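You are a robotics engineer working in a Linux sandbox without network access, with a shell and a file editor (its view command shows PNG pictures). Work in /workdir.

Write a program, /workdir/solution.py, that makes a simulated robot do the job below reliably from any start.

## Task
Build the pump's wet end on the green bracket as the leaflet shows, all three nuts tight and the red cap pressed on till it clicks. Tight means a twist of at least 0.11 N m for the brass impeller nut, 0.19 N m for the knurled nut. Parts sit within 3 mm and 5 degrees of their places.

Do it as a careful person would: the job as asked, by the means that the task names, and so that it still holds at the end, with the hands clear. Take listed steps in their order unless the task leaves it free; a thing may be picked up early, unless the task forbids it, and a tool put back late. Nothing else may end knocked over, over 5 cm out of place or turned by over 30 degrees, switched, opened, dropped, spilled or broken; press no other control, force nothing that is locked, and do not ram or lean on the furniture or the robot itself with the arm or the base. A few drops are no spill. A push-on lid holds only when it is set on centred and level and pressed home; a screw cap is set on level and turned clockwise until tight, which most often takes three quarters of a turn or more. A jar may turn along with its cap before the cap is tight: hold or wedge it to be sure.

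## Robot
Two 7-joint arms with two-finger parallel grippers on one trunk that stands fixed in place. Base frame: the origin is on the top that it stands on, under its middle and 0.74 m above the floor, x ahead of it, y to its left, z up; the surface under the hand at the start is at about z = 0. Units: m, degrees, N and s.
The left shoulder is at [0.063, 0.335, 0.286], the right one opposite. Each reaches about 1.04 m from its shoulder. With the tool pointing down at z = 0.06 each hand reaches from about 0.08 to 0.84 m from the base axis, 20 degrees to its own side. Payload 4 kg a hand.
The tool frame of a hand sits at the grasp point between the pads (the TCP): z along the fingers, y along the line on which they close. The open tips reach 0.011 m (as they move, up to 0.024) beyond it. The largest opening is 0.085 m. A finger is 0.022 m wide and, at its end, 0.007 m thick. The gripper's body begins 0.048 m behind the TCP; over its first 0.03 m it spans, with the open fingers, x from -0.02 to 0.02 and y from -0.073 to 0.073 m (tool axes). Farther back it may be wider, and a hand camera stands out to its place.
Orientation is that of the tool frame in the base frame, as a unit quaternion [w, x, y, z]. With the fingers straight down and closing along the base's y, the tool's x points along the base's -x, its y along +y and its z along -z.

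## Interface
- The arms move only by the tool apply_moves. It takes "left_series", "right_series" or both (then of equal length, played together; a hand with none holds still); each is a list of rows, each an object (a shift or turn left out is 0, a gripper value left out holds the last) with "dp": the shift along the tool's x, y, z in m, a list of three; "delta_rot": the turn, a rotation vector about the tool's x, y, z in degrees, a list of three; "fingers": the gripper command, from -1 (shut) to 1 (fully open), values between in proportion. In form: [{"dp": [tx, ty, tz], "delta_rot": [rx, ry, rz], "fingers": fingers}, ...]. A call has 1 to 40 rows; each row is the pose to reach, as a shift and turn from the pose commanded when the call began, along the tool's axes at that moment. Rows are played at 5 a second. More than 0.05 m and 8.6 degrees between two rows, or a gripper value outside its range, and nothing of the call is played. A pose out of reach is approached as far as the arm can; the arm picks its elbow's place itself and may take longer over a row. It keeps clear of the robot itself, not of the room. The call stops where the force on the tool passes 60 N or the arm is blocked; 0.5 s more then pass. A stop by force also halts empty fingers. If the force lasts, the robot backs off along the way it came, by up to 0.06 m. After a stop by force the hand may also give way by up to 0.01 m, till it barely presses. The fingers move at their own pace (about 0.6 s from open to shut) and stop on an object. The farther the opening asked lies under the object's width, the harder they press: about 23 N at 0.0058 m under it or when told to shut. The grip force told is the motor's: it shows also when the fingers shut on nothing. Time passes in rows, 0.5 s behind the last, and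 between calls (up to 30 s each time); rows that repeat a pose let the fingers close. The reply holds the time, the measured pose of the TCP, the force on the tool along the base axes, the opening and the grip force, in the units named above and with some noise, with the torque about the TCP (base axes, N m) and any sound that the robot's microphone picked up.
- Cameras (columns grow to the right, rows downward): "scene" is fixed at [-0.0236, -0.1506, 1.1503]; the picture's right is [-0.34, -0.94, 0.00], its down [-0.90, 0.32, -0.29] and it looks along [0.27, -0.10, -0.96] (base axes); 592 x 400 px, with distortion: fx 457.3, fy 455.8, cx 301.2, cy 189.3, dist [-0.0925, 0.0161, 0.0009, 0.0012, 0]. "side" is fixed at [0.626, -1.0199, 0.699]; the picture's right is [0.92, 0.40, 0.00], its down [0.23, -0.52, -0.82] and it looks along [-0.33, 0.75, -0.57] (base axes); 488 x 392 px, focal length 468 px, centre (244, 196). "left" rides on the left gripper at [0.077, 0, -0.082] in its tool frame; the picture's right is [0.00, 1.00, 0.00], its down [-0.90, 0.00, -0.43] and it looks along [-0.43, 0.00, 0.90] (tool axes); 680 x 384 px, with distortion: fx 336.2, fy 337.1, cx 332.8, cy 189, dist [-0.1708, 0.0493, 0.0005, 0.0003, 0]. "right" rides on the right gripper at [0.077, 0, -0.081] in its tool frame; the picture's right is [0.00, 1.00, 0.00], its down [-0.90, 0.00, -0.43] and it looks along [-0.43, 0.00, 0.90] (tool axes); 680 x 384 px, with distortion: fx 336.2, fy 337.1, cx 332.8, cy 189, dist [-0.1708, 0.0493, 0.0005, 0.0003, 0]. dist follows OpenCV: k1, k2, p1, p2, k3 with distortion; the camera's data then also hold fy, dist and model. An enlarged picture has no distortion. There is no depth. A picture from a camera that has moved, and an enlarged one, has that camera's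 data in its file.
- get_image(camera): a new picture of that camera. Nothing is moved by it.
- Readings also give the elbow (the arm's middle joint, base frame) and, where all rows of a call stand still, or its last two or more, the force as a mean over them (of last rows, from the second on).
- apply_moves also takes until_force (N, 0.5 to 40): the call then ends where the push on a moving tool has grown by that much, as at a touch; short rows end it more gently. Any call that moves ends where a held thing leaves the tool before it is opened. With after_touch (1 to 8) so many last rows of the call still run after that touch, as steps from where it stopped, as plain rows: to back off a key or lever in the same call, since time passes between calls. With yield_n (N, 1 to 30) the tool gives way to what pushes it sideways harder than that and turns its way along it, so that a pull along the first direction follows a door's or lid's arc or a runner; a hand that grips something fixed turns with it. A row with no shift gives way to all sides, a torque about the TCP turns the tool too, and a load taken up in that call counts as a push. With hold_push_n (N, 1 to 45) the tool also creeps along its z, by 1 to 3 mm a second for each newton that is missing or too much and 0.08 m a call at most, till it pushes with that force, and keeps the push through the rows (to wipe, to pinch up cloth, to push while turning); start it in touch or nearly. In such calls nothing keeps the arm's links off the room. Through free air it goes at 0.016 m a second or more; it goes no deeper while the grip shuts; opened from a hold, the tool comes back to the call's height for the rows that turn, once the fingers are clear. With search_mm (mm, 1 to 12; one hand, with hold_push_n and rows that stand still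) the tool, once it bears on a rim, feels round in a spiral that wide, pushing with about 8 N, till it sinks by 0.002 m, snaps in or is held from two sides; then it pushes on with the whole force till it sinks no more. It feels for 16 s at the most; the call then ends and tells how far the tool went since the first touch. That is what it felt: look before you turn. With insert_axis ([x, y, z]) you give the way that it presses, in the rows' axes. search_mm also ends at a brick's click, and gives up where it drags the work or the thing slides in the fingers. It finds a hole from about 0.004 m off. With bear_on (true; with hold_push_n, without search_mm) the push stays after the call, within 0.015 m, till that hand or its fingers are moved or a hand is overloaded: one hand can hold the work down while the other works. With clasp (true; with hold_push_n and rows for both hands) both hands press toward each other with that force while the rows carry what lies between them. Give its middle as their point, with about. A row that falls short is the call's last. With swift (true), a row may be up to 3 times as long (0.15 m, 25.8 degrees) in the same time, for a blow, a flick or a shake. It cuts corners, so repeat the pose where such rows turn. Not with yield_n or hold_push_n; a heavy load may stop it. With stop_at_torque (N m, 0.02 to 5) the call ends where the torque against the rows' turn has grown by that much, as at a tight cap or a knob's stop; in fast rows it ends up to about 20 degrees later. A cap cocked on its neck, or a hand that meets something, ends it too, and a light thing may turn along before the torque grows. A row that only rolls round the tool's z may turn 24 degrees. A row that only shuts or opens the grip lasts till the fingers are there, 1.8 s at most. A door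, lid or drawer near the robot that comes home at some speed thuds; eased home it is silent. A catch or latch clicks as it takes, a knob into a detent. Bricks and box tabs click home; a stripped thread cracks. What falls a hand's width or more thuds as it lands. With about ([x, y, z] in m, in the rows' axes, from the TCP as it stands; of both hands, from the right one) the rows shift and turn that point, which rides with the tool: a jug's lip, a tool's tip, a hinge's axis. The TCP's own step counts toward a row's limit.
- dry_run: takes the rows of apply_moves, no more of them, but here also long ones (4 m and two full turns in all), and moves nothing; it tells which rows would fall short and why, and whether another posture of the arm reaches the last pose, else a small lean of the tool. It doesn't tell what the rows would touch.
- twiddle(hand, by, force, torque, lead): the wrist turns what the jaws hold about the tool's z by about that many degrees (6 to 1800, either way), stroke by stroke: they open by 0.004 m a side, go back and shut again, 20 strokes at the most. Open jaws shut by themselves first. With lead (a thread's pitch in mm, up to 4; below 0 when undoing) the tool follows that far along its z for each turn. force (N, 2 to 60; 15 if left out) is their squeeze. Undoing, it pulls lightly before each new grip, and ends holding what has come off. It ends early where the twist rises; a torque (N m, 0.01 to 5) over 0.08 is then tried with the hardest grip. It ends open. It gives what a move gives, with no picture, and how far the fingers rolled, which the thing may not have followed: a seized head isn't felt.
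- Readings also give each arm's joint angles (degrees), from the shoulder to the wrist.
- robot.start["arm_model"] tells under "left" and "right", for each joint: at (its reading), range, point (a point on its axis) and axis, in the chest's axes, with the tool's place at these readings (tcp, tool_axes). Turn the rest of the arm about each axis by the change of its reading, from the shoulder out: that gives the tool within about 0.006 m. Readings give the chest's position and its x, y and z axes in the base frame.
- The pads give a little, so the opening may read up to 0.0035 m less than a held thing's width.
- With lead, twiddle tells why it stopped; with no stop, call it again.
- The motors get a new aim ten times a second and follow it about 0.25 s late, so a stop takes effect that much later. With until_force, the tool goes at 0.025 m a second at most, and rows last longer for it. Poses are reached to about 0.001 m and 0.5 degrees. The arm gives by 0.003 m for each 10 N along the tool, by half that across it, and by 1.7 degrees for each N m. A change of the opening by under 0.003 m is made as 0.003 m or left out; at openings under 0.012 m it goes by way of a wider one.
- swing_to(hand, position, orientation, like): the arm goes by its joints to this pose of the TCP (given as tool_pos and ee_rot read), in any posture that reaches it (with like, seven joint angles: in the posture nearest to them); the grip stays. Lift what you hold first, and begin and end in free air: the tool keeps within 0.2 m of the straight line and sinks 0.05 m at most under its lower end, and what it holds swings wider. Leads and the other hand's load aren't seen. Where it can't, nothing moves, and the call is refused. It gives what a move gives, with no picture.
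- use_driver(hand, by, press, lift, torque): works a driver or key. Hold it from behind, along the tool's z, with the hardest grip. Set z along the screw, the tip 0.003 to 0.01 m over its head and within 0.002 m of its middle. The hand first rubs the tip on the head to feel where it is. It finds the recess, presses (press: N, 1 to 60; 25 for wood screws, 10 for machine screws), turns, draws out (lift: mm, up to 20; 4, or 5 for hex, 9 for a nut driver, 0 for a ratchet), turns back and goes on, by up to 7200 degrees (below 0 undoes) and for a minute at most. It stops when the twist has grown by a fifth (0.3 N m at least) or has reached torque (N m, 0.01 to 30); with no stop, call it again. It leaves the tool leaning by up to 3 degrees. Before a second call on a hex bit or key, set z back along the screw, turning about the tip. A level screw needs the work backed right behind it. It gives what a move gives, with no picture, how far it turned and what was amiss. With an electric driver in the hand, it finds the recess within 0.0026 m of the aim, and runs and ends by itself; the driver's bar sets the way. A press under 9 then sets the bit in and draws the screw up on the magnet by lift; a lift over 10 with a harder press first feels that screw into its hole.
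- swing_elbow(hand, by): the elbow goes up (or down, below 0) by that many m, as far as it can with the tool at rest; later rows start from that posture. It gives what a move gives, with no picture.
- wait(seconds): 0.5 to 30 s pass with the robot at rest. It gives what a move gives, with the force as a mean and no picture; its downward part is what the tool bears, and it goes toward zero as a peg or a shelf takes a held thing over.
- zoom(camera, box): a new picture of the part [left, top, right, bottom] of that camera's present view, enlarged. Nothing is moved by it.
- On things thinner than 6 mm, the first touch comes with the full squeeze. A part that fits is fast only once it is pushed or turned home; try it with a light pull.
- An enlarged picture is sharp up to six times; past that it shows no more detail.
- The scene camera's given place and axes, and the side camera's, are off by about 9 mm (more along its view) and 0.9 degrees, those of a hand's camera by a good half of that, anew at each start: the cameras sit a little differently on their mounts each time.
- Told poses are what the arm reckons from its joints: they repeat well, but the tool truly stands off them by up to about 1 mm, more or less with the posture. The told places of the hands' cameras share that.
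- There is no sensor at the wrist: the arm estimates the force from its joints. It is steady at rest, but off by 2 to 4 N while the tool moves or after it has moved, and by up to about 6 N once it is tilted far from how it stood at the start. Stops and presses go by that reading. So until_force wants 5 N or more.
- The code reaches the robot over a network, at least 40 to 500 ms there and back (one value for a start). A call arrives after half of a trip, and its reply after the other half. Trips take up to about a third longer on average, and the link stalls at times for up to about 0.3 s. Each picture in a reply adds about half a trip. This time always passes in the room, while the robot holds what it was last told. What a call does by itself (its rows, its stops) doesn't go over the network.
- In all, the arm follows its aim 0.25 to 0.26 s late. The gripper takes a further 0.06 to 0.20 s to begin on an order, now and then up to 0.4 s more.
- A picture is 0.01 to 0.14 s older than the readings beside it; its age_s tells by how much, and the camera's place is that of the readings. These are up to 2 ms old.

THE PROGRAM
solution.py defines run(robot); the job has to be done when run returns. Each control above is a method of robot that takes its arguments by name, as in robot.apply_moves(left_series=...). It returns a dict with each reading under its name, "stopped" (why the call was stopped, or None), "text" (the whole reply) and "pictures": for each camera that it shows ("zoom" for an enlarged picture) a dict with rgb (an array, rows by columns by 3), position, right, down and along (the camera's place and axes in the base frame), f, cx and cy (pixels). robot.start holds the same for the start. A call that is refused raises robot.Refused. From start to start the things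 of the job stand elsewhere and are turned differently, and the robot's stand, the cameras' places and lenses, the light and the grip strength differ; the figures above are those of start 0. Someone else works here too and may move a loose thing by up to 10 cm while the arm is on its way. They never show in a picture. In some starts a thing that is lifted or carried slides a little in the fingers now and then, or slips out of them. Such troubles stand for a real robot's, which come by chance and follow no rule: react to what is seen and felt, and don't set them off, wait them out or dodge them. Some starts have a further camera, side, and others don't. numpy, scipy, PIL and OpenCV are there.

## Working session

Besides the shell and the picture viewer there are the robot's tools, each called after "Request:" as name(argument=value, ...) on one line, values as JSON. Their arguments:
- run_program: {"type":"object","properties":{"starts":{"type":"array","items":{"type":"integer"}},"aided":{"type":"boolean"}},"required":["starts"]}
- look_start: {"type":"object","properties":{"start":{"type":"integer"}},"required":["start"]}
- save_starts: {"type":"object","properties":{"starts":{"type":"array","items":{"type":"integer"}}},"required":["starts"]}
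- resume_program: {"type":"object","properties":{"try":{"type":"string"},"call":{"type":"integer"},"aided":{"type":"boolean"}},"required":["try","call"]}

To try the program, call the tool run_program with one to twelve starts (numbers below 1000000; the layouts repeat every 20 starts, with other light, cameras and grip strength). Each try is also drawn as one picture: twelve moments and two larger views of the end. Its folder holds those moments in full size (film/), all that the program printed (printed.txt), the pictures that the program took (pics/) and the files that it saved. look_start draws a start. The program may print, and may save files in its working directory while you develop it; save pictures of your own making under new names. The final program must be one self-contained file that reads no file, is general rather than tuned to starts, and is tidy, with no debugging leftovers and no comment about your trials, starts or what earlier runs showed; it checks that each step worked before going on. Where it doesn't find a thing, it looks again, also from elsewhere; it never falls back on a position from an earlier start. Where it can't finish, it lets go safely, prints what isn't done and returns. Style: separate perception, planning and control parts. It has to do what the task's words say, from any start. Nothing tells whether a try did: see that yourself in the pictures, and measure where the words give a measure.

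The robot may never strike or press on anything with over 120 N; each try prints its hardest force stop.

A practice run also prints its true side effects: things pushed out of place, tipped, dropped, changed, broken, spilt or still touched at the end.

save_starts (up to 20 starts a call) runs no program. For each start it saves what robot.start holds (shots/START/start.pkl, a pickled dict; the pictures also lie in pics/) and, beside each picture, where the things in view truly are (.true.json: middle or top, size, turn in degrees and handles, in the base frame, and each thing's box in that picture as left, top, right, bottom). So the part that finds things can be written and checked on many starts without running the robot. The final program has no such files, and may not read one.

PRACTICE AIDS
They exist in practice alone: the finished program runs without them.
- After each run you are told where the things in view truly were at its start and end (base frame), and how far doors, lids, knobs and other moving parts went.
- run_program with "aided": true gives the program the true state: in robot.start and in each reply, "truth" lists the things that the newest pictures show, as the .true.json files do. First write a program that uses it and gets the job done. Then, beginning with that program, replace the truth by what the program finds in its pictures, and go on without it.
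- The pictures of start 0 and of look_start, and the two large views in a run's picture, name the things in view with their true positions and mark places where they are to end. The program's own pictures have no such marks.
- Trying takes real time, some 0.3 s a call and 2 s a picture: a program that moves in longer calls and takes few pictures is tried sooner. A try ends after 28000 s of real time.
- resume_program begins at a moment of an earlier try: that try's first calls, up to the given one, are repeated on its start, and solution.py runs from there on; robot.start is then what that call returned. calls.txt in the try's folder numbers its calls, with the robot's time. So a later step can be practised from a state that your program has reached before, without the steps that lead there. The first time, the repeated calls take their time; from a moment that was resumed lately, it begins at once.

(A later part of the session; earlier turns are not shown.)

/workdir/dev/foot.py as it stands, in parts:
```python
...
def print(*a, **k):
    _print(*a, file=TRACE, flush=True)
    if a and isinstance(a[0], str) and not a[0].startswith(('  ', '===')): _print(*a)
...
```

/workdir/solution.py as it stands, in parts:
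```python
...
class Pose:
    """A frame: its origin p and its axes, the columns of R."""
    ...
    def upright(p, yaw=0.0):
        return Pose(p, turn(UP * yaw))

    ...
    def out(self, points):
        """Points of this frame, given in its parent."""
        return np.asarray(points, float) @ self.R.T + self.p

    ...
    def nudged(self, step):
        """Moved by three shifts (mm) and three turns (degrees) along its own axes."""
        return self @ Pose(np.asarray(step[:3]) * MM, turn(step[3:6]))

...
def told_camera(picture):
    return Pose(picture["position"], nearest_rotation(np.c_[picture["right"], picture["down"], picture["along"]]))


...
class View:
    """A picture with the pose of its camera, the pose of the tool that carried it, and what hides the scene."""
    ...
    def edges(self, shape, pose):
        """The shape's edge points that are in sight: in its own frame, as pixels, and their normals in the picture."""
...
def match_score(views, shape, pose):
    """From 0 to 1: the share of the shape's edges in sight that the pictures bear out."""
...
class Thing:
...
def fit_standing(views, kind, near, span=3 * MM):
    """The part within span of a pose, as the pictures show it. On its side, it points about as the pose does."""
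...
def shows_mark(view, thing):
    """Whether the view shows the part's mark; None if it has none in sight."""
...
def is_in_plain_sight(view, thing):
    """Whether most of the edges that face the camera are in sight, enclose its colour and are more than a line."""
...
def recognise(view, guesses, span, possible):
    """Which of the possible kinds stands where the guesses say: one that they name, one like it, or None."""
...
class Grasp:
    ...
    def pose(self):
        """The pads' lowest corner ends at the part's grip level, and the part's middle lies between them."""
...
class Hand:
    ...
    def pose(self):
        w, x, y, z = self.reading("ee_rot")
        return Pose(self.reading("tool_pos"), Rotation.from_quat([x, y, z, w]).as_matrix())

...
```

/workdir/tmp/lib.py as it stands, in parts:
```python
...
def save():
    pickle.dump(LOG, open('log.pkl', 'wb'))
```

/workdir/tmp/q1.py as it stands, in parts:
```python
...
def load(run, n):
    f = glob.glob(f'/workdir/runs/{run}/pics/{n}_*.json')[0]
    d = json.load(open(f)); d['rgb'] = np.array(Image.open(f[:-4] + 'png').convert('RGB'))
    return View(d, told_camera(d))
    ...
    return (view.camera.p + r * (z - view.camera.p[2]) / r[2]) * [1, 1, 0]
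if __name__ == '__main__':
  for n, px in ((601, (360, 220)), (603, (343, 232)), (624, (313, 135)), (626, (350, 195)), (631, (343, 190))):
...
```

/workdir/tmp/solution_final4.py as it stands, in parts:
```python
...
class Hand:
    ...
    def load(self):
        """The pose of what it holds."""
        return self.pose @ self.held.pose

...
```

```bash
cd /workdir && ls dev; grep -n "^class View" -A 75 solution.py | head -130; grep -n "^def tipped" -A 32 solution.py; grep -n "^def told_camera" -A 8 solution.py; grep -n "def possible" -B2 -A 40 solution.py; grep -n "def misses_at" -A 8 solution.py
```

```text
base.py
build.sh
cal1.py
cal2.py
cal2b.py
cal3.py
cal4.py
cal5.py
cal6.py
cam.py
dbg.py
e1.py
ed.py
edge.py
foot.py
gather.py
off.py
ov.py
p1.py
p2.py
p3.py
p4.py
p5.py
p5run.py
probe.py
r1.py
r2.py
r3.py
r4.py
s1.py
t1.py
t2.py
t3.py
t4.py
tr.sh
truth.py
v1.py
w1.py
w2.py
w3.py
548:class View:
549-    """A picture with the pose of its camera, the pose of the tool that carried it, and what hides the scene."""
550-
551-    def __init__(self, picture, camera, tool=None):
552-        self.rgb, self.lens, self.camera, self.tool = picture["rgb"], Lens(picture), camera, tool
553-        self.clear = np.ones(self.rgb.shape[:2], np.uint8)
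554-        self._tones, self._fields = {}, {}
555-
556-    def pixels(self, points):
557-        return self.lens.pixels(self.camera.into(points))
558-
559-    def scale(self, point):
560-        """Pixels to the metre at that point."""
561-        return self.lens.focal[0] / max(self.camera.into(point)[2], 1e-3)
562-
563-    def cover(self, points):
564-        """Marks the picture as blocked inside the outline of these points."""
565-        ahead = points[self.camera.into(points)[:, 2] > 0.01]
566-        if len(ahead) >= 3:
567-            outline = cv2.convexHull(np.clip(self.pixels(ahead), -20000, 20000).astype(np.int32))
568-            cv2.fillConvexPoly(self.clear, outline, 0)
569-
570-    def shows(self, pixels):
571-        return self.lens.holds(pixels) & (sample(self.clear, pixels) > 0)
572-
573-    def colours(self, points):
574-        """The colours of those of the points that are in sight."""
575-        pixels = self.pixels(points)
576-        return sample(self.rgb, pixels)[self.shows(pixels)].astype(float)
577-
578-    def tone(self, blur=1.0):
579-        """The smoothed picture, its shadows lifted so that edges count alike in light and dark."""
580-        if blur not in self._tones:
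581-            self._tones[blur] = cv2.GaussianBlur(16 * np.sqrt(self.rgb.astype(np.float32) + 4), (0, 0), blur)
582-        return self._tones[blur]
583-
584-    def field(self, blur=1.0):
585-        if blur not in self._fields:
586-            self._fields[blur] = edge_field(self.tone(blur), 3.5 / blur)
587-        return self._fields[blur]
588-
589-    def edges(self, shape, pose):
590-        """The shape's edge points that are in sight: in its own frame, as pixels, and their normals in the picture."""
591-        points, tangents = shape.edges_seen_from(pose.into(self.camera.p))
592-        pixels = self.pixels(pose.out(points))
593-        along = self.pixels(pose.out(points + tangents * 0.1 * MM)) - pixels
594-        along /= np.linalg.norm(along, axis=1, keepdims=True) + 1e-12
595-        seen = self.shows(pixels)
596-        return points[seen], pixels[seen], (along[:, ::-1] * [-1, 1])[seen]
597-
598-    def agreement(self, pixels, normals, blur=1.0):
599-        """From 0 to 1: how clearly an edge with each normal runs through each pixel."""
600-        doubled = np.stack([normals[:, 0] ** 2 - normals[:, 1] ** 2, 2 * normals[:, 0] * normals[:, 1]], -1)
601-        return np.clip((sample(self.field(blur), pixels) * doubled).sum(-1), 0, 1) ** 3
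602-
603-    def nearest_edges(self, pixels, normals, reach):
604-        """How far along each normal the likeliest edge lies (pixels), and a weight for it."""
605-        steps = np.arange(-np.ceil(reach) - 1.5, np.ceil(reach) + 1.6, 0.5)
606-        track = pixels[:, None] + normals[:, None] * steps[:, None]
607-        sideways = (normals[:, ::-1] * [-1, 1])[:, None]
608-        profile = sum(sample(self.tone(), track + sideways * k) for k in (-1.5, 0, 1.5)) / 3
609-        slope, steps = np.linalg.norm(profile[:, 2:] - profile[:, :-2], axis=-1), steps[1:-1]
610-        peak = (slope[:, 1:-1] >= slope[:, :-2]) & (slope[:, 1:-1] > slope[:, 2:])
611-        worth = peak * slope[:, 1:-1] / (slope[:, 1:-1] + 8) * np.exp(-(steps[1:-1] / reach) ** 2)
612-        rows, best = np.arange(len(pixels)), worth.argmax(1) + 1
613-        before, top, after = (slope[rows, best + k] for k in (-1, 0, 1))
614-        offset = steps[best] + 0.25 * np.clip((before - after) / np.minimum(before - 2 * top + after, -1e-6), -1, 1)
615-        return offset, (worth.max(1) > 0) * self.agreement(pixels + normals * offset[:, None], normals)
616-
617-
618-def match_score(views, shape, pose):
619-    """From 0 to 1: the share of the shape's edges in sight that the pictures bear out."""
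620-    scores = []
621-    for view in views:
622-        _, pixels, normals = view.edges(shape, pose)
623-        slack = max(0.6, 0.2 * MM * view.scale(pose.p))
275:def tipped(kind, tilts, waist, width, edges, mark=None, spin=0.0, neck=0.0):
276-    """The part at rest at each of the tilts, showing these edges, with a waist of this width (lengths in mm)."""
277-    for tilt in tilts:
278-        R = turn([0, tilt, 0]) @ turn(UP * spin)
279-        hull = (kind.hull - UP * waist * MM) @ R.T
280-        raised, radius, height = -hull[:, 2].min(), np.linalg.norm(hull[:, :2], axis=1).max(), np.ptp(hull[:, 2])
281-        attitude = Pose(UP * raised - R[:, 2] * waist * MM, R)
282-        shape, its_mark = (part and TippedShape(part.among([(kind.shape, Pose())]), attitude, radius, height)
283-                           for part in (edges, mark))
284-        lies, flats = tilt < 180, tilt == 180 and kind is BRASS_NUT
285-        mark_worth = 0.06 if lies else kind.mark_worth if kind is DIFFUSER else 0.35
286-        grip_level = max(1.5 * MM, raised - 9 * MM)
287-        yield TippedKind(kind.name, shape, (), (), kind.colour, radius, height, width * MM, grip_level,
288-                         period=360 * lies + 60 * flats, mark=its_mark, mark_worth=mark_worth,
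289-                         faint=lies and kind in (CHAMBER, *NUTS), flats=flats, attitude=attitude, waist=waist * MM,
290-                         neck=neck * MM * (abs(tilt - 90) < 5), part=kind)
291-
292-
293-def metres(*values):
294-    return tuple(np.array(values) * MM)
295-
296-
297-STUD_TOP = 130 * MM
298-SHAFT_TOP = 136 * MM
299-INLET_TOP = 156 * MM
300-
301-
302-def cover_shape():
303-    shape = Shape().circle(12.7, 54).circle(17, 53.4).circle(30, 13.5).tube(12.7, 17, 0, 54).tube(12.7, 30, 0, 13.5)
304-    for sign in (1, -1):
305-        ear = (52 * sign, 0)
306-        shape.circle(3.7, 16, ear).arc(11, 15.5, 90 - 90 * sign - 115, 90 - 90 * sign + 115, ear)
307-        shape.tube(3.7, 11, 6, 15.5, ear).tube(0, 9, 6, 14.5, (37 * sign, 0))
528:def told_camera(picture):
529-    return Pose(picture["position"], nearest_rotation(np.c_[picture["right"], picture["down"], picture["along"]]))
530-
531-
532-def sample(image, pixels):
533-    """The image's values at any array of pixel positions."""
534-    flat = pixels.reshape(-1, 2).astype(np.float32)
535-    count, width = len(flat), 1024
536-    flat = np.vstack([flat, np.zeros((width - count % width, 2), np.float32)]).reshape(-1, width, 2)
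1199-        return sum(step.kind is kind for step in STEPS) - sum(thing.kind is kind for thing in self.built)
1200-
1201:    def possible(self):
1202-        """The kinds that can still be on the bench, in all the ways that they may lie there."""
1203-        return [kind for kind in PARTS + TIPPED
1204-                if self.unbuilt(kind.part) and (kind in PARTS or kind.part in self.upset)]
1205-
1206-    def resting_pose(self, pose, eye):
1207-        """Where a part rests that an eye sees in this pose on the bench: there, or up on the bracket's plate."""
1208-        raised = pose.shifted((eye - pose.p) * PLATE_TOP / eye[2])
1209-        return raised if box_gaps(self.bracket.into([raised.p]), *PLATE)[0] < 3 * MM else pose
1210-
1211-    def pillars(self, without=None):
1212-        """The obstacles that count as upright cylinders, as rows of x, y, radius and top."""
1213-        rows = list(self.robot)
1214-        for thing in [Thing(BRACKET, self.bracket)] + self.built + self.loose:
1215-            if thing is not without:
1216-                rows += [(*thing.pose.out([x, y, 0])[:2], max(radius, THINNEST), thing.pose.p[2] + top)
1217-                         for x, y, radius, top in thing.kind.pillars]
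1218-        return np.array(rows)
1219-
1220-    def gaps(self, points, pillars, plate_counts=True):
1221-        """For each point, the distance to the furniture, to the bracket's plate and to these pillars."""
1222-        x, y, radius, top = np.transpose(pillars)
1223-        beside = np.hypot(points[:, :1] - x, points[:, 1:2] - y) - radius
1224-        to_pillars = np.maximum(beside, points[:, 2:] - top).min(1, initial=0.15)
1225-        to_plate = box_gaps(self.bracket.into(points), *PLATE) if plate_counts else to_pillars
1226-        x, y, z = self.leaflet.into(points).T
1227-        _, back, height = LEAFLET_RISE
1228-        over_face = (z * back - (y - LEAFLET_FOOT[1]) * height) / length(LEAFLET_RISE)
1229-        past_its_end = np.abs(x) - LEAFLET_SIZE[0] / 2
1230-        to_leaflet = np.max([past_its_end, LEAFLET_FOOT[1] - y, over_face, z - height], axis=0) - 5 * MM
1231-        along_wall = np.minimum(self.cartons[1] - x, self.cartons[-1] + x)
1232-        to_cartons = np.max([along_wall, CARTON_CORNER[1] - y, z - CARTON_CORNER[2]], axis=0)
1233-        to_stand = box_gaps(points, *STAND_PLATE)
1234-        return np.min([to_pillars, to_stand, to_plate, to_leaflet, to_cartons, self.wall_gap(points)], axis=0)
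1235-
1236-    def clearance(self, points, without=None):
1237-        """The least distance from these points to anything on the bench, but for one thing and what it rests on."""
1238-        pillars = self.pillars(without)
1239-        near = np.linalg.norm(pillars[:, :2] - points.mean(0)[:2], axis=1) - pillars[:, 2] < 0.35
1240-        return float(self.gaps(points, pillars[near], not without or without.footing.p[2] < PLATE_TOP / 2).min())
1241-
1195:    def misses_at(self, thing):
1196-        return [miss for miss in self.misses if length(miss.thing.pose.p - thing.pose.p) < 0.015]
1197-
1198-    def unbuilt(self, kind):
1199-        return sum(step.kind is kind for step in STEPS) - sum(thing.kind is kind for thing in self.built)
1200-
1201-    def possible(self):
1202-        """The kinds that can still be on the bench, in all the ways that they may lie there."""
1203-        return [kind for kind in PARTS + TIPPED
```

```bash
cd /workdir && python3 - <<'E'
import json,glob,os,re
import numpy as np
from PIL import Image, ImageDraw
fs=sorted(glob.glob('runs/074_start431/pics/*.json'),key=lambda f:int(os.path.basename(f).split('_')[0]))
nut=np.array([0.44,-0.168,0.011])
sel=[]
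for f in fs:
    n=int(os.path.basename(f).split('_')[0])
    if n<580: continue
    d=json.load(open(f))
    p=np.array(d['position']);a=np.array(d['along']);r=np.array(d['right']);dn=np.array(d['down'])
    v=nut-p
    if v@a<=0: continue
    u=(d['cx']+d['f']*(v@r)/(v@a), d['cy']+d['f']*(v@dn)/(v@a))
    im=Image.open(f.replace('.json','.png'))
    sc=d['f']/np.linalg.norm(v)/1000
    if 0<u[0]<im.size[0] and 0<u[1]<im.size[1] and sc>2.2:
        sel.append(f); print(n,p.round(3),round(sc,1),np.round(u))
sel=sel[:24]
o=Image.new('RGB',(6*320,4*190))
for i,f in enumerate(sel):
    im=Image.open(f.replace('.json','.png')).convert('RGB'); im.thumbnail((320,190)); ImageDraw.Draw(im).text((4,4),f.split('/')[-1],fill='yellow')
    o.paste(im,((i%6)*320,(i//6)*190))
o.save('tmp/m431c.png')
E
```

```text
589 [ 0.437 -0.086  0.401] 4.7 [325. 156.]
600 [ 0.532 -0.103  0.402] 4.8 [314. 147.]
601 [ 0.532 -0.103  0.402] 4.8 [372. 171.]
635 [ 0.471 -0.196  0.188] 6.4 [344. 140.]
643 [ 0.404 -0.211  0.402] 4.5 [360. 179.]
652 [ 0.356 -0.238  0.402] 4.8 [359. 156.]
692 [0.216 0.004 0.442] 3.0 [340. 164.]
703 [ 0.357 -0.238  0.442] 4.4 [343. 133.]
704 [ 0.357 -0.238  0.442] 4.4 [324. 187.]
724 [0.217 0.004 0.442] 3.0 [343. 162.]
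746 [ 0.511 -0.238  0.441] 4.5 [378. 123.]
747 [ 0.511 -0.238  0.441] 4.5 [344. 195.]
759 [0.088 0.13  0.441] 2.4 [460. 172.]
760 [0.088 0.13  0.441] 2.4 [460. 183.]
820 [0.206 0.107 0.401] 2.8 [394. 179.]
821 [0.206 0.107 0.401] 2.8 [440. 180.]
832 [ 0.42  -0.358  0.401] 3.9 [313. 180.]
873 [ 0.181 -0.123  0.401] 3.4 [342. 158.]
883 [ 0.126 -0.025  0.402] 2.9 [323. 165.]
894 [ 0.384 -0.232  0.402] 4.5 [358. 160.]
925 [ 0.353 -0.136  0.148] 5.8 [345. 160.]
934 [ 0.404 -0.211  0.401] 4.5 [361. 177.]
943 [ 0.356 -0.238  0.401] 4.8 [336. 129.]
944 [ 0.356 -0.238  0.401] 4.8 [321. 189.]
993 [ 0.181 -0.123  0.401] 3.4 [341. 154.]
1014 [ 0.384 -0.232  0.401] 4.5 [356. 164.]
1049 [0.216 0.004 0.441] 3.0 [335. 158.]
1060 [ 0.356 -0.238  0.441] 4.4 [336. 128.]
1061 [ 0.356 -0.238  0.441] 4.5 [317. 177.]
1080 [0.216 0.004 0.441] 3.0 [341. 166.]
1106 [ 0.511 -0.237  0.44 ] 4.5 [344. 182.]
1117 [0.088 0.13  0.441] 2.4 [450. 176.]
1118 [0.088 0.13  0.441] 2.4 [450. 181.]
1151 [0.18  0.009 0.4  ] 2.9 [387. 174.]
1169 [ 0.511 -0.238  0.4  ] 4.7 [336. 190.]
1170 [ 0.511 -0.238  0.4  ] 4.6 [380. 119.]
1212 [ 0.181 -0.123  0.401] 3.4 [341. 156.]
1225 [ 0.127 -0.025  0.401] 2.9 [325. 166.]
1236 [ 0.384 -0.232  0.402] 4.5 [362. 156.]
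1270 [0.216 0.004 0.441] 3.0 [344. 159.]
1281 [ 0.356 -0.238  0.441] 4.4 [333. 137.]
1302 [0.216 0.004 0.442] 3.0 [337. 162.]
1326 [ 0.511 -0.239  0.441] 4.5 [343. 181.]
1327 [ 0.511 -0.239  0.441] 4.5 [379. 121.]
1339 [0.088 0.128 0.441] 2.4 [460. 173.]
1340 [0.088 0.128 0.441] 2.4 [460. 178.]
1374 [ 0.032 -0.13   0.442] 2.6 [333. 154.]
1396 [0.18  0.011 0.4  ] 2.8 [388. 176.]
1406 [0.206 0.107 0.4  ] 2.8 [396. 179.]
1417 [ 0.51  -0.237  0.401] 4.7 [337. 192.]
1418 [ 0.51  -0.237  0.401] 4.6 [380. 118.]
1454 [ 0.264 -0.032  0.4  ] 3.2 [343. 181.]
1476 [ 0.511 -0.237  0.4  ] 4.7 [328. 172.]
1477 [ 0.511 -0.237  0.4  ] 4.7 [377. 115.]
1514 [ 0.264 -0.032  0.441] 3.4 [352. 172.]
1525 [0.087 0.13  0.441] 2.4 [453. 173.]
1526 [0.087 0.13  0.441] 2.4 [453. 183.]
1536 [ 0.607 -0.212  0.441] 4.2 [343. 191.]
1548 [0.202 0.029 0.421] 2.5 [407.   3.]
1586 [ 0.213 -0.683  0.421] 2.4 [343. 212.]
1607 [ 0.06  -0.139  0.442] 2.6 [293. 160.]
1628 [0.179 0.01  0.401] 2.8 [385. 175.]
1645 [ 0.511 -0.238  0.4  ] 4.7 [329. 175.]
1680 [ 0.264 -0.031  0.441] 3.4 [346. 176.]
1691 [0.087 0.13  0.44 ] 2.4 [450. 176.]
1692 [0.087 0.13  0.44 ] 2.4 [450. 181.]
1703 [ 0.608 -0.211  0.441] 4.2 [335. 195.]
1743 [0.202 0.029 0.42 ] 2.5 [410.   6.]
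1752 [ 0.214 -0.684  0.421] 2.4 [342. 218.]
1774 [ 0.06  -0.139  0.441] 2.6 [323. 159.]
1801 [ 0.181 -0.122  0.4  ] 3.4 [343. 152.]
1810 [ 0.384 -0.23   0.4  ] 4.5 [361. 159.]
1823 [ 0.497 -0.475  0.4  ] 2.9 [333. 226.]
1861 [ 0.264 -0.032  0.441] 3.4 [347. 177.]
1872 [0.088 0.129 0.441] 2.4 [449. 182.]
1873 [0.088 0.129 0.441] 2.4 [449. 172.]
1883 [ 0.608 -0.211  0.44 ] 4.2 [338. 192.]
1894 [0.203 0.028 0.421] 2.5 [402.   7.]
1954 [ 0.475 -0.192  0.187] 6.8 [380. 153.]
1962 [ 0.415 -0.263  0.4  ] 4.8 [379. 118.]
1963 [ 0.415 -0.263  0.4  ] 4.8 [311. 156.]
1971 [ 0.497 -0.184  0.4  ] 4.5 [359. 150.]
2019 [ 0.265 -0.032  0.44 ] 3.4 [343. 175.]
2030 [0.087 0.13  0.44 ] 2.4 [454. 171.]
2031 [0.087 0.13  0.44 ] 2.4 [453. 181.]
2041 [ 0.608 -0.212  0.441] 4.2 [344. 192.]
2079 [0.202 0.029 0.421] 2.5 [407.  10.]
2088 [ 0.214 -0.684  0.421] 2.4 [342. 216.]
2109 [ 0.06  -0.139  0.442] 2.6 [295. 157.]
2110 [ 0.06  -0.139  0.442] 2.6 [353. 169.]
```

View /workdir/tmp/m431c.png

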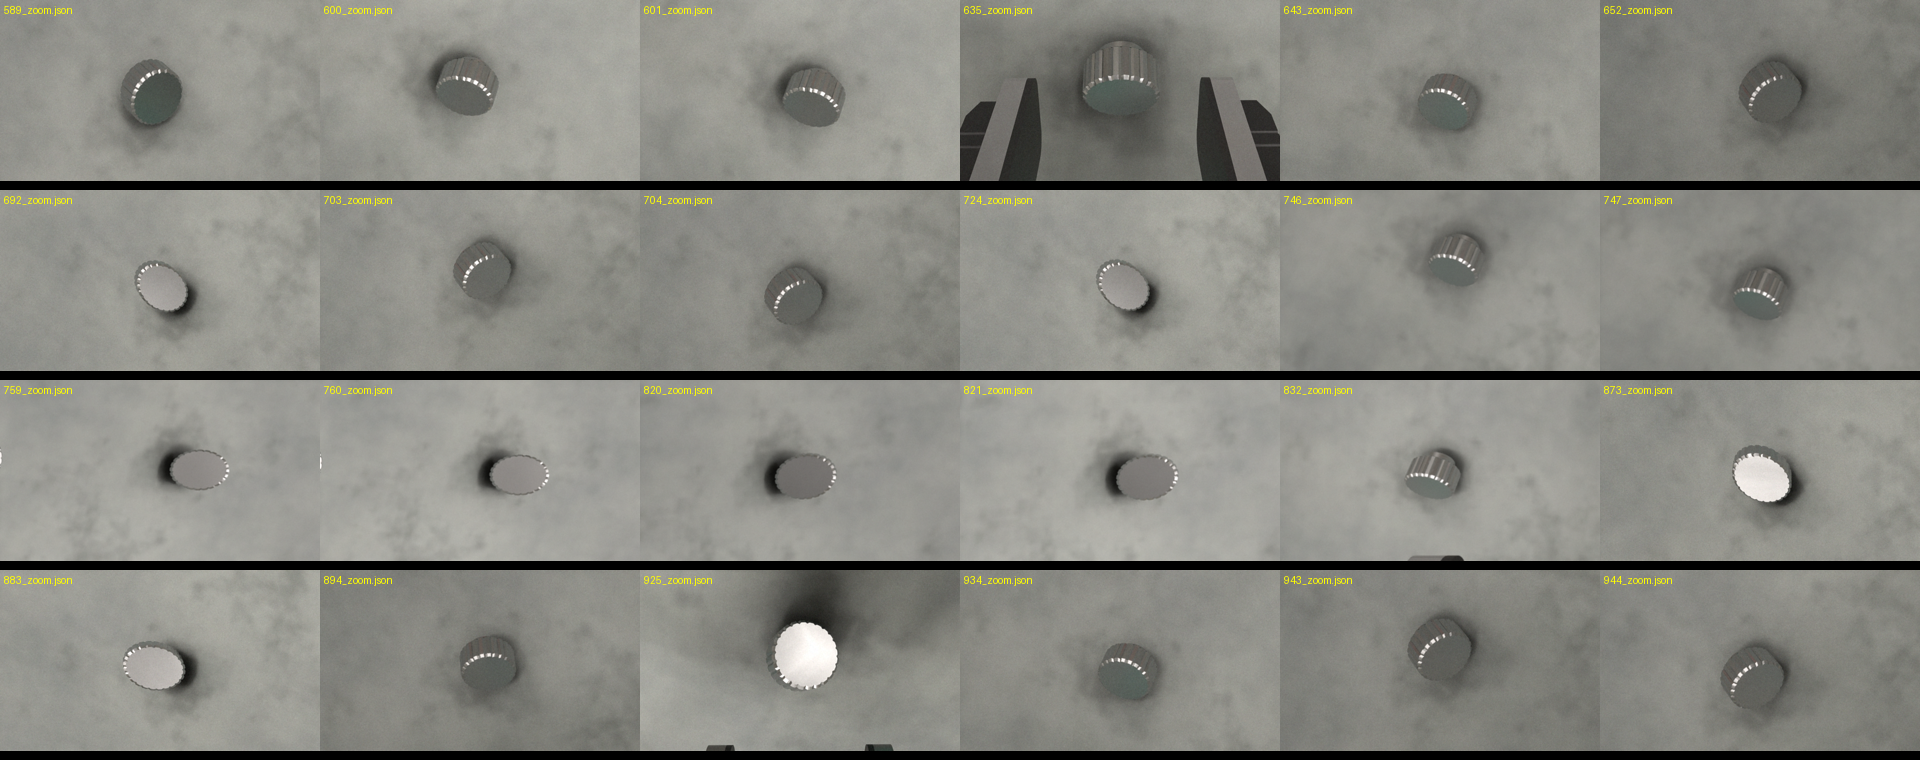

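```bash
cd /workdir && nproc && cat > tmp/k431.py <<'E'
import json,glob,sys,importlib
import numpy as np
from PIL import Image
from multiprocessing import Pool
sys.path.insert(0,'/workdir')
S=importlib.import_module(sys.argv[1] if len(sys.argv)>1 else 'solution')
def view(n,run='074_start431'):
    f=glob.glob(f'runs/{run}/pics/{n}_*.json')[0]
    d=json.load(open(f)); d['rgb']=np.array(Image.open(f.replace('.json','.png')).convert('RGB'))
    return S.View(d,S.told_camera(d))
kinds=[k for k in S.PARTS+S.TIPPED if k.part is S.KNURLED_NUT]
def one(n):
    v=view(n); out=[f'{n}:']
    near=S.Pose.upright([0.44,-0.168,0],0)
    for k in kinds:
        fits=[S.fit_standing([v],k,near.nudged([0,0,0,0,0,by]),12*S.MM) for by in (range(0,360,90) if k.lies else (0,))]
        b=max(fits,key=lambda f:f.score)
        nm=0 if k is k.part else round(k.attitude.tilt)
        ms=S.match_score([v],k.mark,b.pose) if k.mark else -1
        sh=len(v.edges(k.mark,b.pose)[0])/len(k.mark.points) if k.mark else -1
        out.append(f'  k{nm} s={b.score:.2f} yaw={b.pose.yaw:.0f} p={b.pose.p.round(4)} mark={ms:.2f}/{sh:.2f} {S.shows_mark(v,b)} sight={S.is_in_plain_sight(v,b)}')
    r=S.recognise(v,[S.Thing(S.KNURLED_NUT,near)],12*S.MM,kinds)
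    out.append('  -> '+('None' if r is None else f'{0 if r.kind is r.kind.part else round(r.kind.attitude.tilt)} {r.score:.2f} yaw {r.pose.yaw:.0f}'))
    return '\n'.join(out)
if __name__=='__main__':
    with Pool(6) as p:
        for o in p.map(one,[589,600,635,643,652,692,746,832,873,894,925,1954]): print(o)
E
time python3 tmp/k431.py; sed -n 150,275p solution.py; sed -n 618,632p solution.py
```

```text
2
589:
  k0 s=0.16 yaw=12 p=[ 0.4377 -0.1568 -0.    ] mark=-1.00/-1.00 None sight=True
  k48 s=0.32 yaw=-220 p=[ 4.396e-01 -1.598e-01  3.000e-04] mark=0.21/0.08 None sight=True
  k90 s=0.15 yaw=65 p=[ 4.396e-01 -1.606e-01  1.000e-04] mark=0.30/0.42 None sight=True
  k180 s=0.14 yaw=0 p=[ 0.4376 -0.1581  0.    ] mark=0.03/1.00 False sight=True
  -> 48 0.32 yaw -220
600:
  k0 s=0.24 yaw=10 p=[ 0.4324 -0.167  -0.    ] mark=-1.00/-1.00 None sight=True
  k48 s=0.38 yaw=-223 p=[ 0.4328 -0.1661  0.0005] mark=0.24/0.19 None sight=True
  k90 s=0.23 yaw=-25 p=[ 4.323e-01 -1.665e-01  1.000e-04] mark=0.24/0.42 None sight=True
  k180 s=0.09 yaw=0 p=[ 0.4368 -0.1619 -0.    ] mark=0.06/1.00 False sight=True
  -> 48 0.38 yaw -223
635:
  k0 s=0.12 yaw=8 p=[ 0.4385 -0.1665 -0.    ] mark=-1.00/-1.00 None sight=True
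  k48 s=0.25 yaw=-218 p=[ 4.370e-01 -1.645e-01 -2.000e-04] mark=0.35/0.24 None sight=True
  k90 s=0.16 yaw=-138 p=[ 4.383e-01 -1.642e-01  1.000e-04] mark=0.28/1.00 True sight=True
  k180 s=0.11 yaw=0 p=[ 4.423e-01 -1.649e-01  1.000e-04] mark=0.14/1.00 False sight=True
  -> None
643:
  k0 s=0.09 yaw=5 p=[ 0.4307 -0.1662  0.    ] mark=-1.00/-1.00 None sight=True
  k48 s=0.19 yaw=-223 p=[ 0.433  -0.1635 -0.    ] mark=0.25/0.18 None sight=True
  k90 s=0.13 yaw=-231 p=[ 0.4345 -0.1653 -0.    ] mark=0.11/1.05 False sight=True
  k180 s=0.06 yaw=0 p=[ 0.4318 -0.167  -0.    ] mark=0.06/1.00 False sight=True
  -> None
652:
  k0 s=0.16 yaw=10 p=[ 4.404e-01 -1.598e-01  1.000e-04] mark=-1.00/-1.00 None sight=True
  k48 s=0.28 yaw=-225 p=[ 4.399e-01 -1.599e-01  3.000e-04] mark=0.22/0.16 None sight=True
  k90 s=0.16 yaw=-234 p=[ 4.411e-01 -1.617e-01  1.000e-04] mark=0.12/1.16 False sight=True
  k180 s=0.05 yaw=0 p=[ 0.4347 -0.1634 -0.    ] mark=0.04/1.00 False sight=True
  -> None
692:
  k0 s=0.31 yaw=15 p=[ 4.407e-01 -1.585e-01 -1.000e-04] mark=-1.00/-1.00 None sight=True
  k48 s=0.38 yaw=-215 p=[ 4.399e-01 -1.575e-01 -3.000e-04] mark=0.00/0.00 None sight=True
  k90 s=0.29 yaw=-214 p=[ 4.399e-01 -1.574e-01 -1.000e-04] mark=0.39/0.23 None sight=True
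  k180 s=0.16 yaw=0 p=[ 0.4384 -0.1561 -0.    ] mark=0.00/1.00 False sight=True
  -> 48 0.38 yaw -215
746:
  k0 s=0.11 yaw=-0 p=[ 4.346e-01 -1.671e-01 -1.000e-04] mark=-1.00/-1.00 None sight=True
  k48 s=0.13 yaw=-218 p=[ 0.4362 -0.1634 -0.    ] mark=0.13/0.26 None sight=True
  k90 s=0.15 yaw=48 p=[ 4.436e-01 -1.743e-01  1.000e-04] mark=0.11/1.16 False sight=True
  k180 s=0.10 yaw=0 p=[ 0.4359 -0.1704  0.    ] mark=0.16/1.00 False sight=True
  -> None
832:
  k0 s=0.26 yaw=10 p=[ 4.326e-01 -1.701e-01 -1.000e-04] mark=-1.00/-1.00 None sight=True
  k48 s=0.37 yaw=-225 p=[ 4.330e-01 -1.668e-01 -3.000e-04] mark=0.38/0.34 None sight=True
  k90 s=0.18 yaw=-124 p=[ 4.335e-01 -1.696e-01  2.000e-04] mark=0.25/0.34 None sight=True
  k180 s=0.21 yaw=0 p=[ 0.4337 -0.1714 -0.    ] mark=0.16/1.00 False sight=True
  -> 48 0.37 yaw -225
873:
  k0 s=0.31 yaw=8 p=[ 0.4355 -0.1571  0.    ] mark=-1.00/-1.00 None sight=True
  k48 s=0.40 yaw=-232 p=[ 4.362e-01 -1.590e-01  2.000e-04] mark=0.00/0.00 None sight=True
  k90 s=0.21 yaw=-176 p=[ 0.4354 -0.158   0.    ] mark=0.29/0.23 None sight=True
  k180 s=0.15 yaw=0 p=[ 0.429  -0.1573  0.    ] mark=0.11/1.00 False sight=True
  -> 48 0.40 yaw -232
894:
  k0 s=0.12 yaw=7 p=[ 0.4332 -0.1639  0.    ] mark=-1.00/-1.00 None sight=True
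  k48 s=0.26 yaw=-223 p=[ 4.360e-01 -1.606e-01  2.000e-04] mark=0.22/0.16 None sight=True
  k90 s=0.13 yaw=-225 p=[ 0.4372 -0.1624  0.    ] mark=0.12/1.16 False sight=True
  k180 s=0.08 yaw=0 p=[ 0.4351 -0.1635  0.    ] mark=0.07/1.00 False sight=True
  -> None
925:
  k0 s=0.20 yaw=5 p=[ 4.404e-01 -1.670e-01 -2.000e-04] mark=-1.00/-1.00 None sight=True
  k48 s=0.32 yaw=-208 p=[ 0.4438 -0.1672 -0.0006] mark=0.00/0.00 None sight=True
  k90 s=0.20 yaw=-238 p=[ 4.440e-01 -1.698e-01  4.000e-04] mark=0.28/0.24 None sight=True
  k180 s=0.15 yaw=0 p=[ 0.4423 -0.168   0.    ] mark=0.00/1.00 False sight=True
  -> 48 0.32 yaw -208
1954:
  k0 s=0.15 yaw=-0 p=[ 4.405e-01 -1.640e-01 -1.000e-04] mark=-1.00/-1.00 None sight=True
  k48 s=0.23 yaw=-221 p=[ 4.383e-01 -1.638e-01 -1.000e-04] mark=0.04/0.24 None sight=True
  k90 s=0.17 yaw=-138 p=[ 4.406e-01 -1.640e-01 -1.000e-04] mark=0.23/1.16 True sight=True
  k180 s=0.14 yaw=0 p=[ 4.398e-01 -1.629e-01  1.000e-04] mark=0.03/1.00 False sight=True
  -> None
            self.line(a, b, count)
        return self

    def flank(self, r, z0, z1, count, at=(0, 0)):
        """The two outlines of an upright cylinder."""
        self.flanks.append((np.array(at) * MM, r * MM, np.linspace(z0, z1, count) * MM))
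        return self

    def drum(self, r, z0, z1):
        return self.circle(r, z0).circle(r, z1).flank(r, z0 + 1, z1 - 1, int(z1 - z0))

    def tube(self, inner, outer, z0, z1, at=(0, 0)):
        self.tubes.append(np.array([*at, inner, outer, z0, z1]) * MM)
        return self

    def among(self, others):
        """The same edges, hidden also by other shapes, each given with its upright pose in this one's frame."""
        shape = Shape()
        shape.points, shape.tangents, shape.flanks = self.points, self.tangents, self.flanks
        shape.tubes = self.tubes + [np.r_[pose.out([*tube[:2], 0])[:2], tube[2:4], tube[4:] + pose.p[2]]
                                    for other, pose in others for tube in other.tubes]
        return shape

    def hides(self, points, eye, margin=0.3 * MM):
        """Whether the body stands between each point and the eye."""
        ray = eye - points
        rise = np.where(np.abs(ray[:, 2]) < 1e-9, 1e-9, ray[:, 2])
        flat = ray[:, :2]
        hidden = np.zeros(len(points), bool)
        for x, y, inner, outer, z0, z1 in self.tubes:
            span = np.clip([(z0 + margin - points[:, 2]) / rise, (z1 - margin - points[:, 2]) / rise], 0, 1)
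            first, last = span.min(0), span.max(0)
            start = points[:, :2] - [x, y]
            closest = np.clip(-(start * flat).sum(1) / ((flat ** 2).sum(1) + 1e-12), first, last)
            near, at_first, at_last = (np.linalg.norm(start + flat * share[:, None], axis=1)
                                       for share in (closest, first, last))
            in_wall = np.maximum(at_first, at_last) > inner + margin if inner else True
            hidden |= (last > first) & (near < outer - margin) & in_wall
        return hidden

    def edges_seen_from(self, eye):
        points, tangents = [self.points], [self.tangents]
        for at, r, heights in self.flanks:
            toward = eye[:2] - at
            spread = np.degrees(np.arccos(min(1.0, r / max(length(toward), 1e-9))))
            for angle in (heading(toward) - spread, heading(toward) + spread):
                points.append(np.r_[at, 0] + direction(angle) * r + heights[:, None] * UP)
                tangents.append(np.tile(UP, (len(heights), 1)))
        points, tangents = np.vstack(points), np.vstack(tangents)
        seen = ~self.hides(points, eye)
        return points[seen], tangents[seen]


class TippedShape:
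    """A shape that lies in an attitude of its own in an upright frame; an upright tube stands for its body."""

    def __init__(self, shape, attitude, radius, height):
        self.shape, self.attitude, self.points = shape, attitude, attitude.out(shape.points)
        self.tubes = [np.array([0, 0, 0, radius, 0, height])]

    def edges_seen_from(self, eye):
        points, tangents = self.shape.edges_seen_from(self.attitude.into(eye))
        return self.attitude.out(points), tangents @ self.attitude.R.T


# ======================================================================================
# Catalogue: the parts, the bracket and the gripper
# ======================================================================================

@dataclass(frozen=True, eq=False)
class Kind:
    """A kind of part. Its frame stands under its middle, at its foot."""
    name: str
    shape: Shape
    rings: tuple         # (radius, height) of the circles that give it away from afar
    face: tuple          # (radius, height) of a ring on its top that shows its colour
    colour: str
    radius: float
    height: float
    grip_width: float
    grip_level: float    # how far above its foot the finger tips end
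    period: float = 0.0  # the turn after which it fits again; 0 if it is round
    mark: Shape = None   # edges that tell it from what looks like it
    mark_worth: float = 0.25  # how much it adds to the score if the mark shows
    dark_foot: bool = False  # whether it stands on a ring of black rubber
    faint: bool = False  # whether it may hardly stand out from the bench
    flats: bool = False  # whether it is taken across the flats of a hexagon
    lean: float = 0.0    # how far a hand has to lean to bring it down past the tip of the shaft
    attitude: Pose = Pose()  # the pose of the part itself in this frame
    waist: float = 0.0   # the point of the part's own axis under which this frame stands
    neck: float = 0.0    # how far along x it is taken, so that its foot stands out of the fingers to be set down

    @property
    def part(self):
        """The kind that it is when it stands upright."""
        return self

    @property
    def lies(self):
        """Whether it lies on its side."""
        return 45 < self.attitude.tilt < 170

    @property
    def pillars(self):
        """Its body as upright cylinders: x, y, radius and top."""
        return [(x, y, outer, top) for x, y, _, outer, _, top in self.shape.tubes]

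    @property
    def drums(self):
        """For each tube of its body, points round its two ends."""
        return [np.vstack([ring_points(outer, z, 12) for z in ends]) + [x, y, 0]
                for x, y, _, outer, *ends in self.shape.tubes]

    @property
    def hull(self):
        """Points all round its body."""
        return np.vstack(self.drums)


@dataclass(frozen=True, eq=False)
class TippedKind(Kind):
    """A part that has fallen over. Unless it is upside down, its top points along the frame's x."""
    part: Kind = None


def tipped(kind, tilts, waist, width, edges, mark=None, spin=0.0, neck=0.0):
def match_score(views, shape, pose):
    """From 0 to 1: the share of the shape's edges in sight that the pictures bear out."""
    scores = []
    for view in views:
        _, pixels, normals = view.edges(shape, pose)
        slack = max(0.6, 0.2 * MM * view.scale(pose.p))
        scores.append(np.max([view.agreement(pixels + normals * k * slack, normals) for k in (-1, 0, 1)], axis=0))
    scores = np.concatenate(scores)
    return float(scores.sum() / max(len(scores), 0.3 * len(shape.points) * len(views)))


def best_among(views, shape, poses, shifts, grain):
    """The pose that fits best among the given ones, each tried with all the shifts (parent frame)."""
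    best, best_score = None, -1.0
    for pose in poses:
real	0m17.891s
user	0m30.254s
sys	0m0.373s
```

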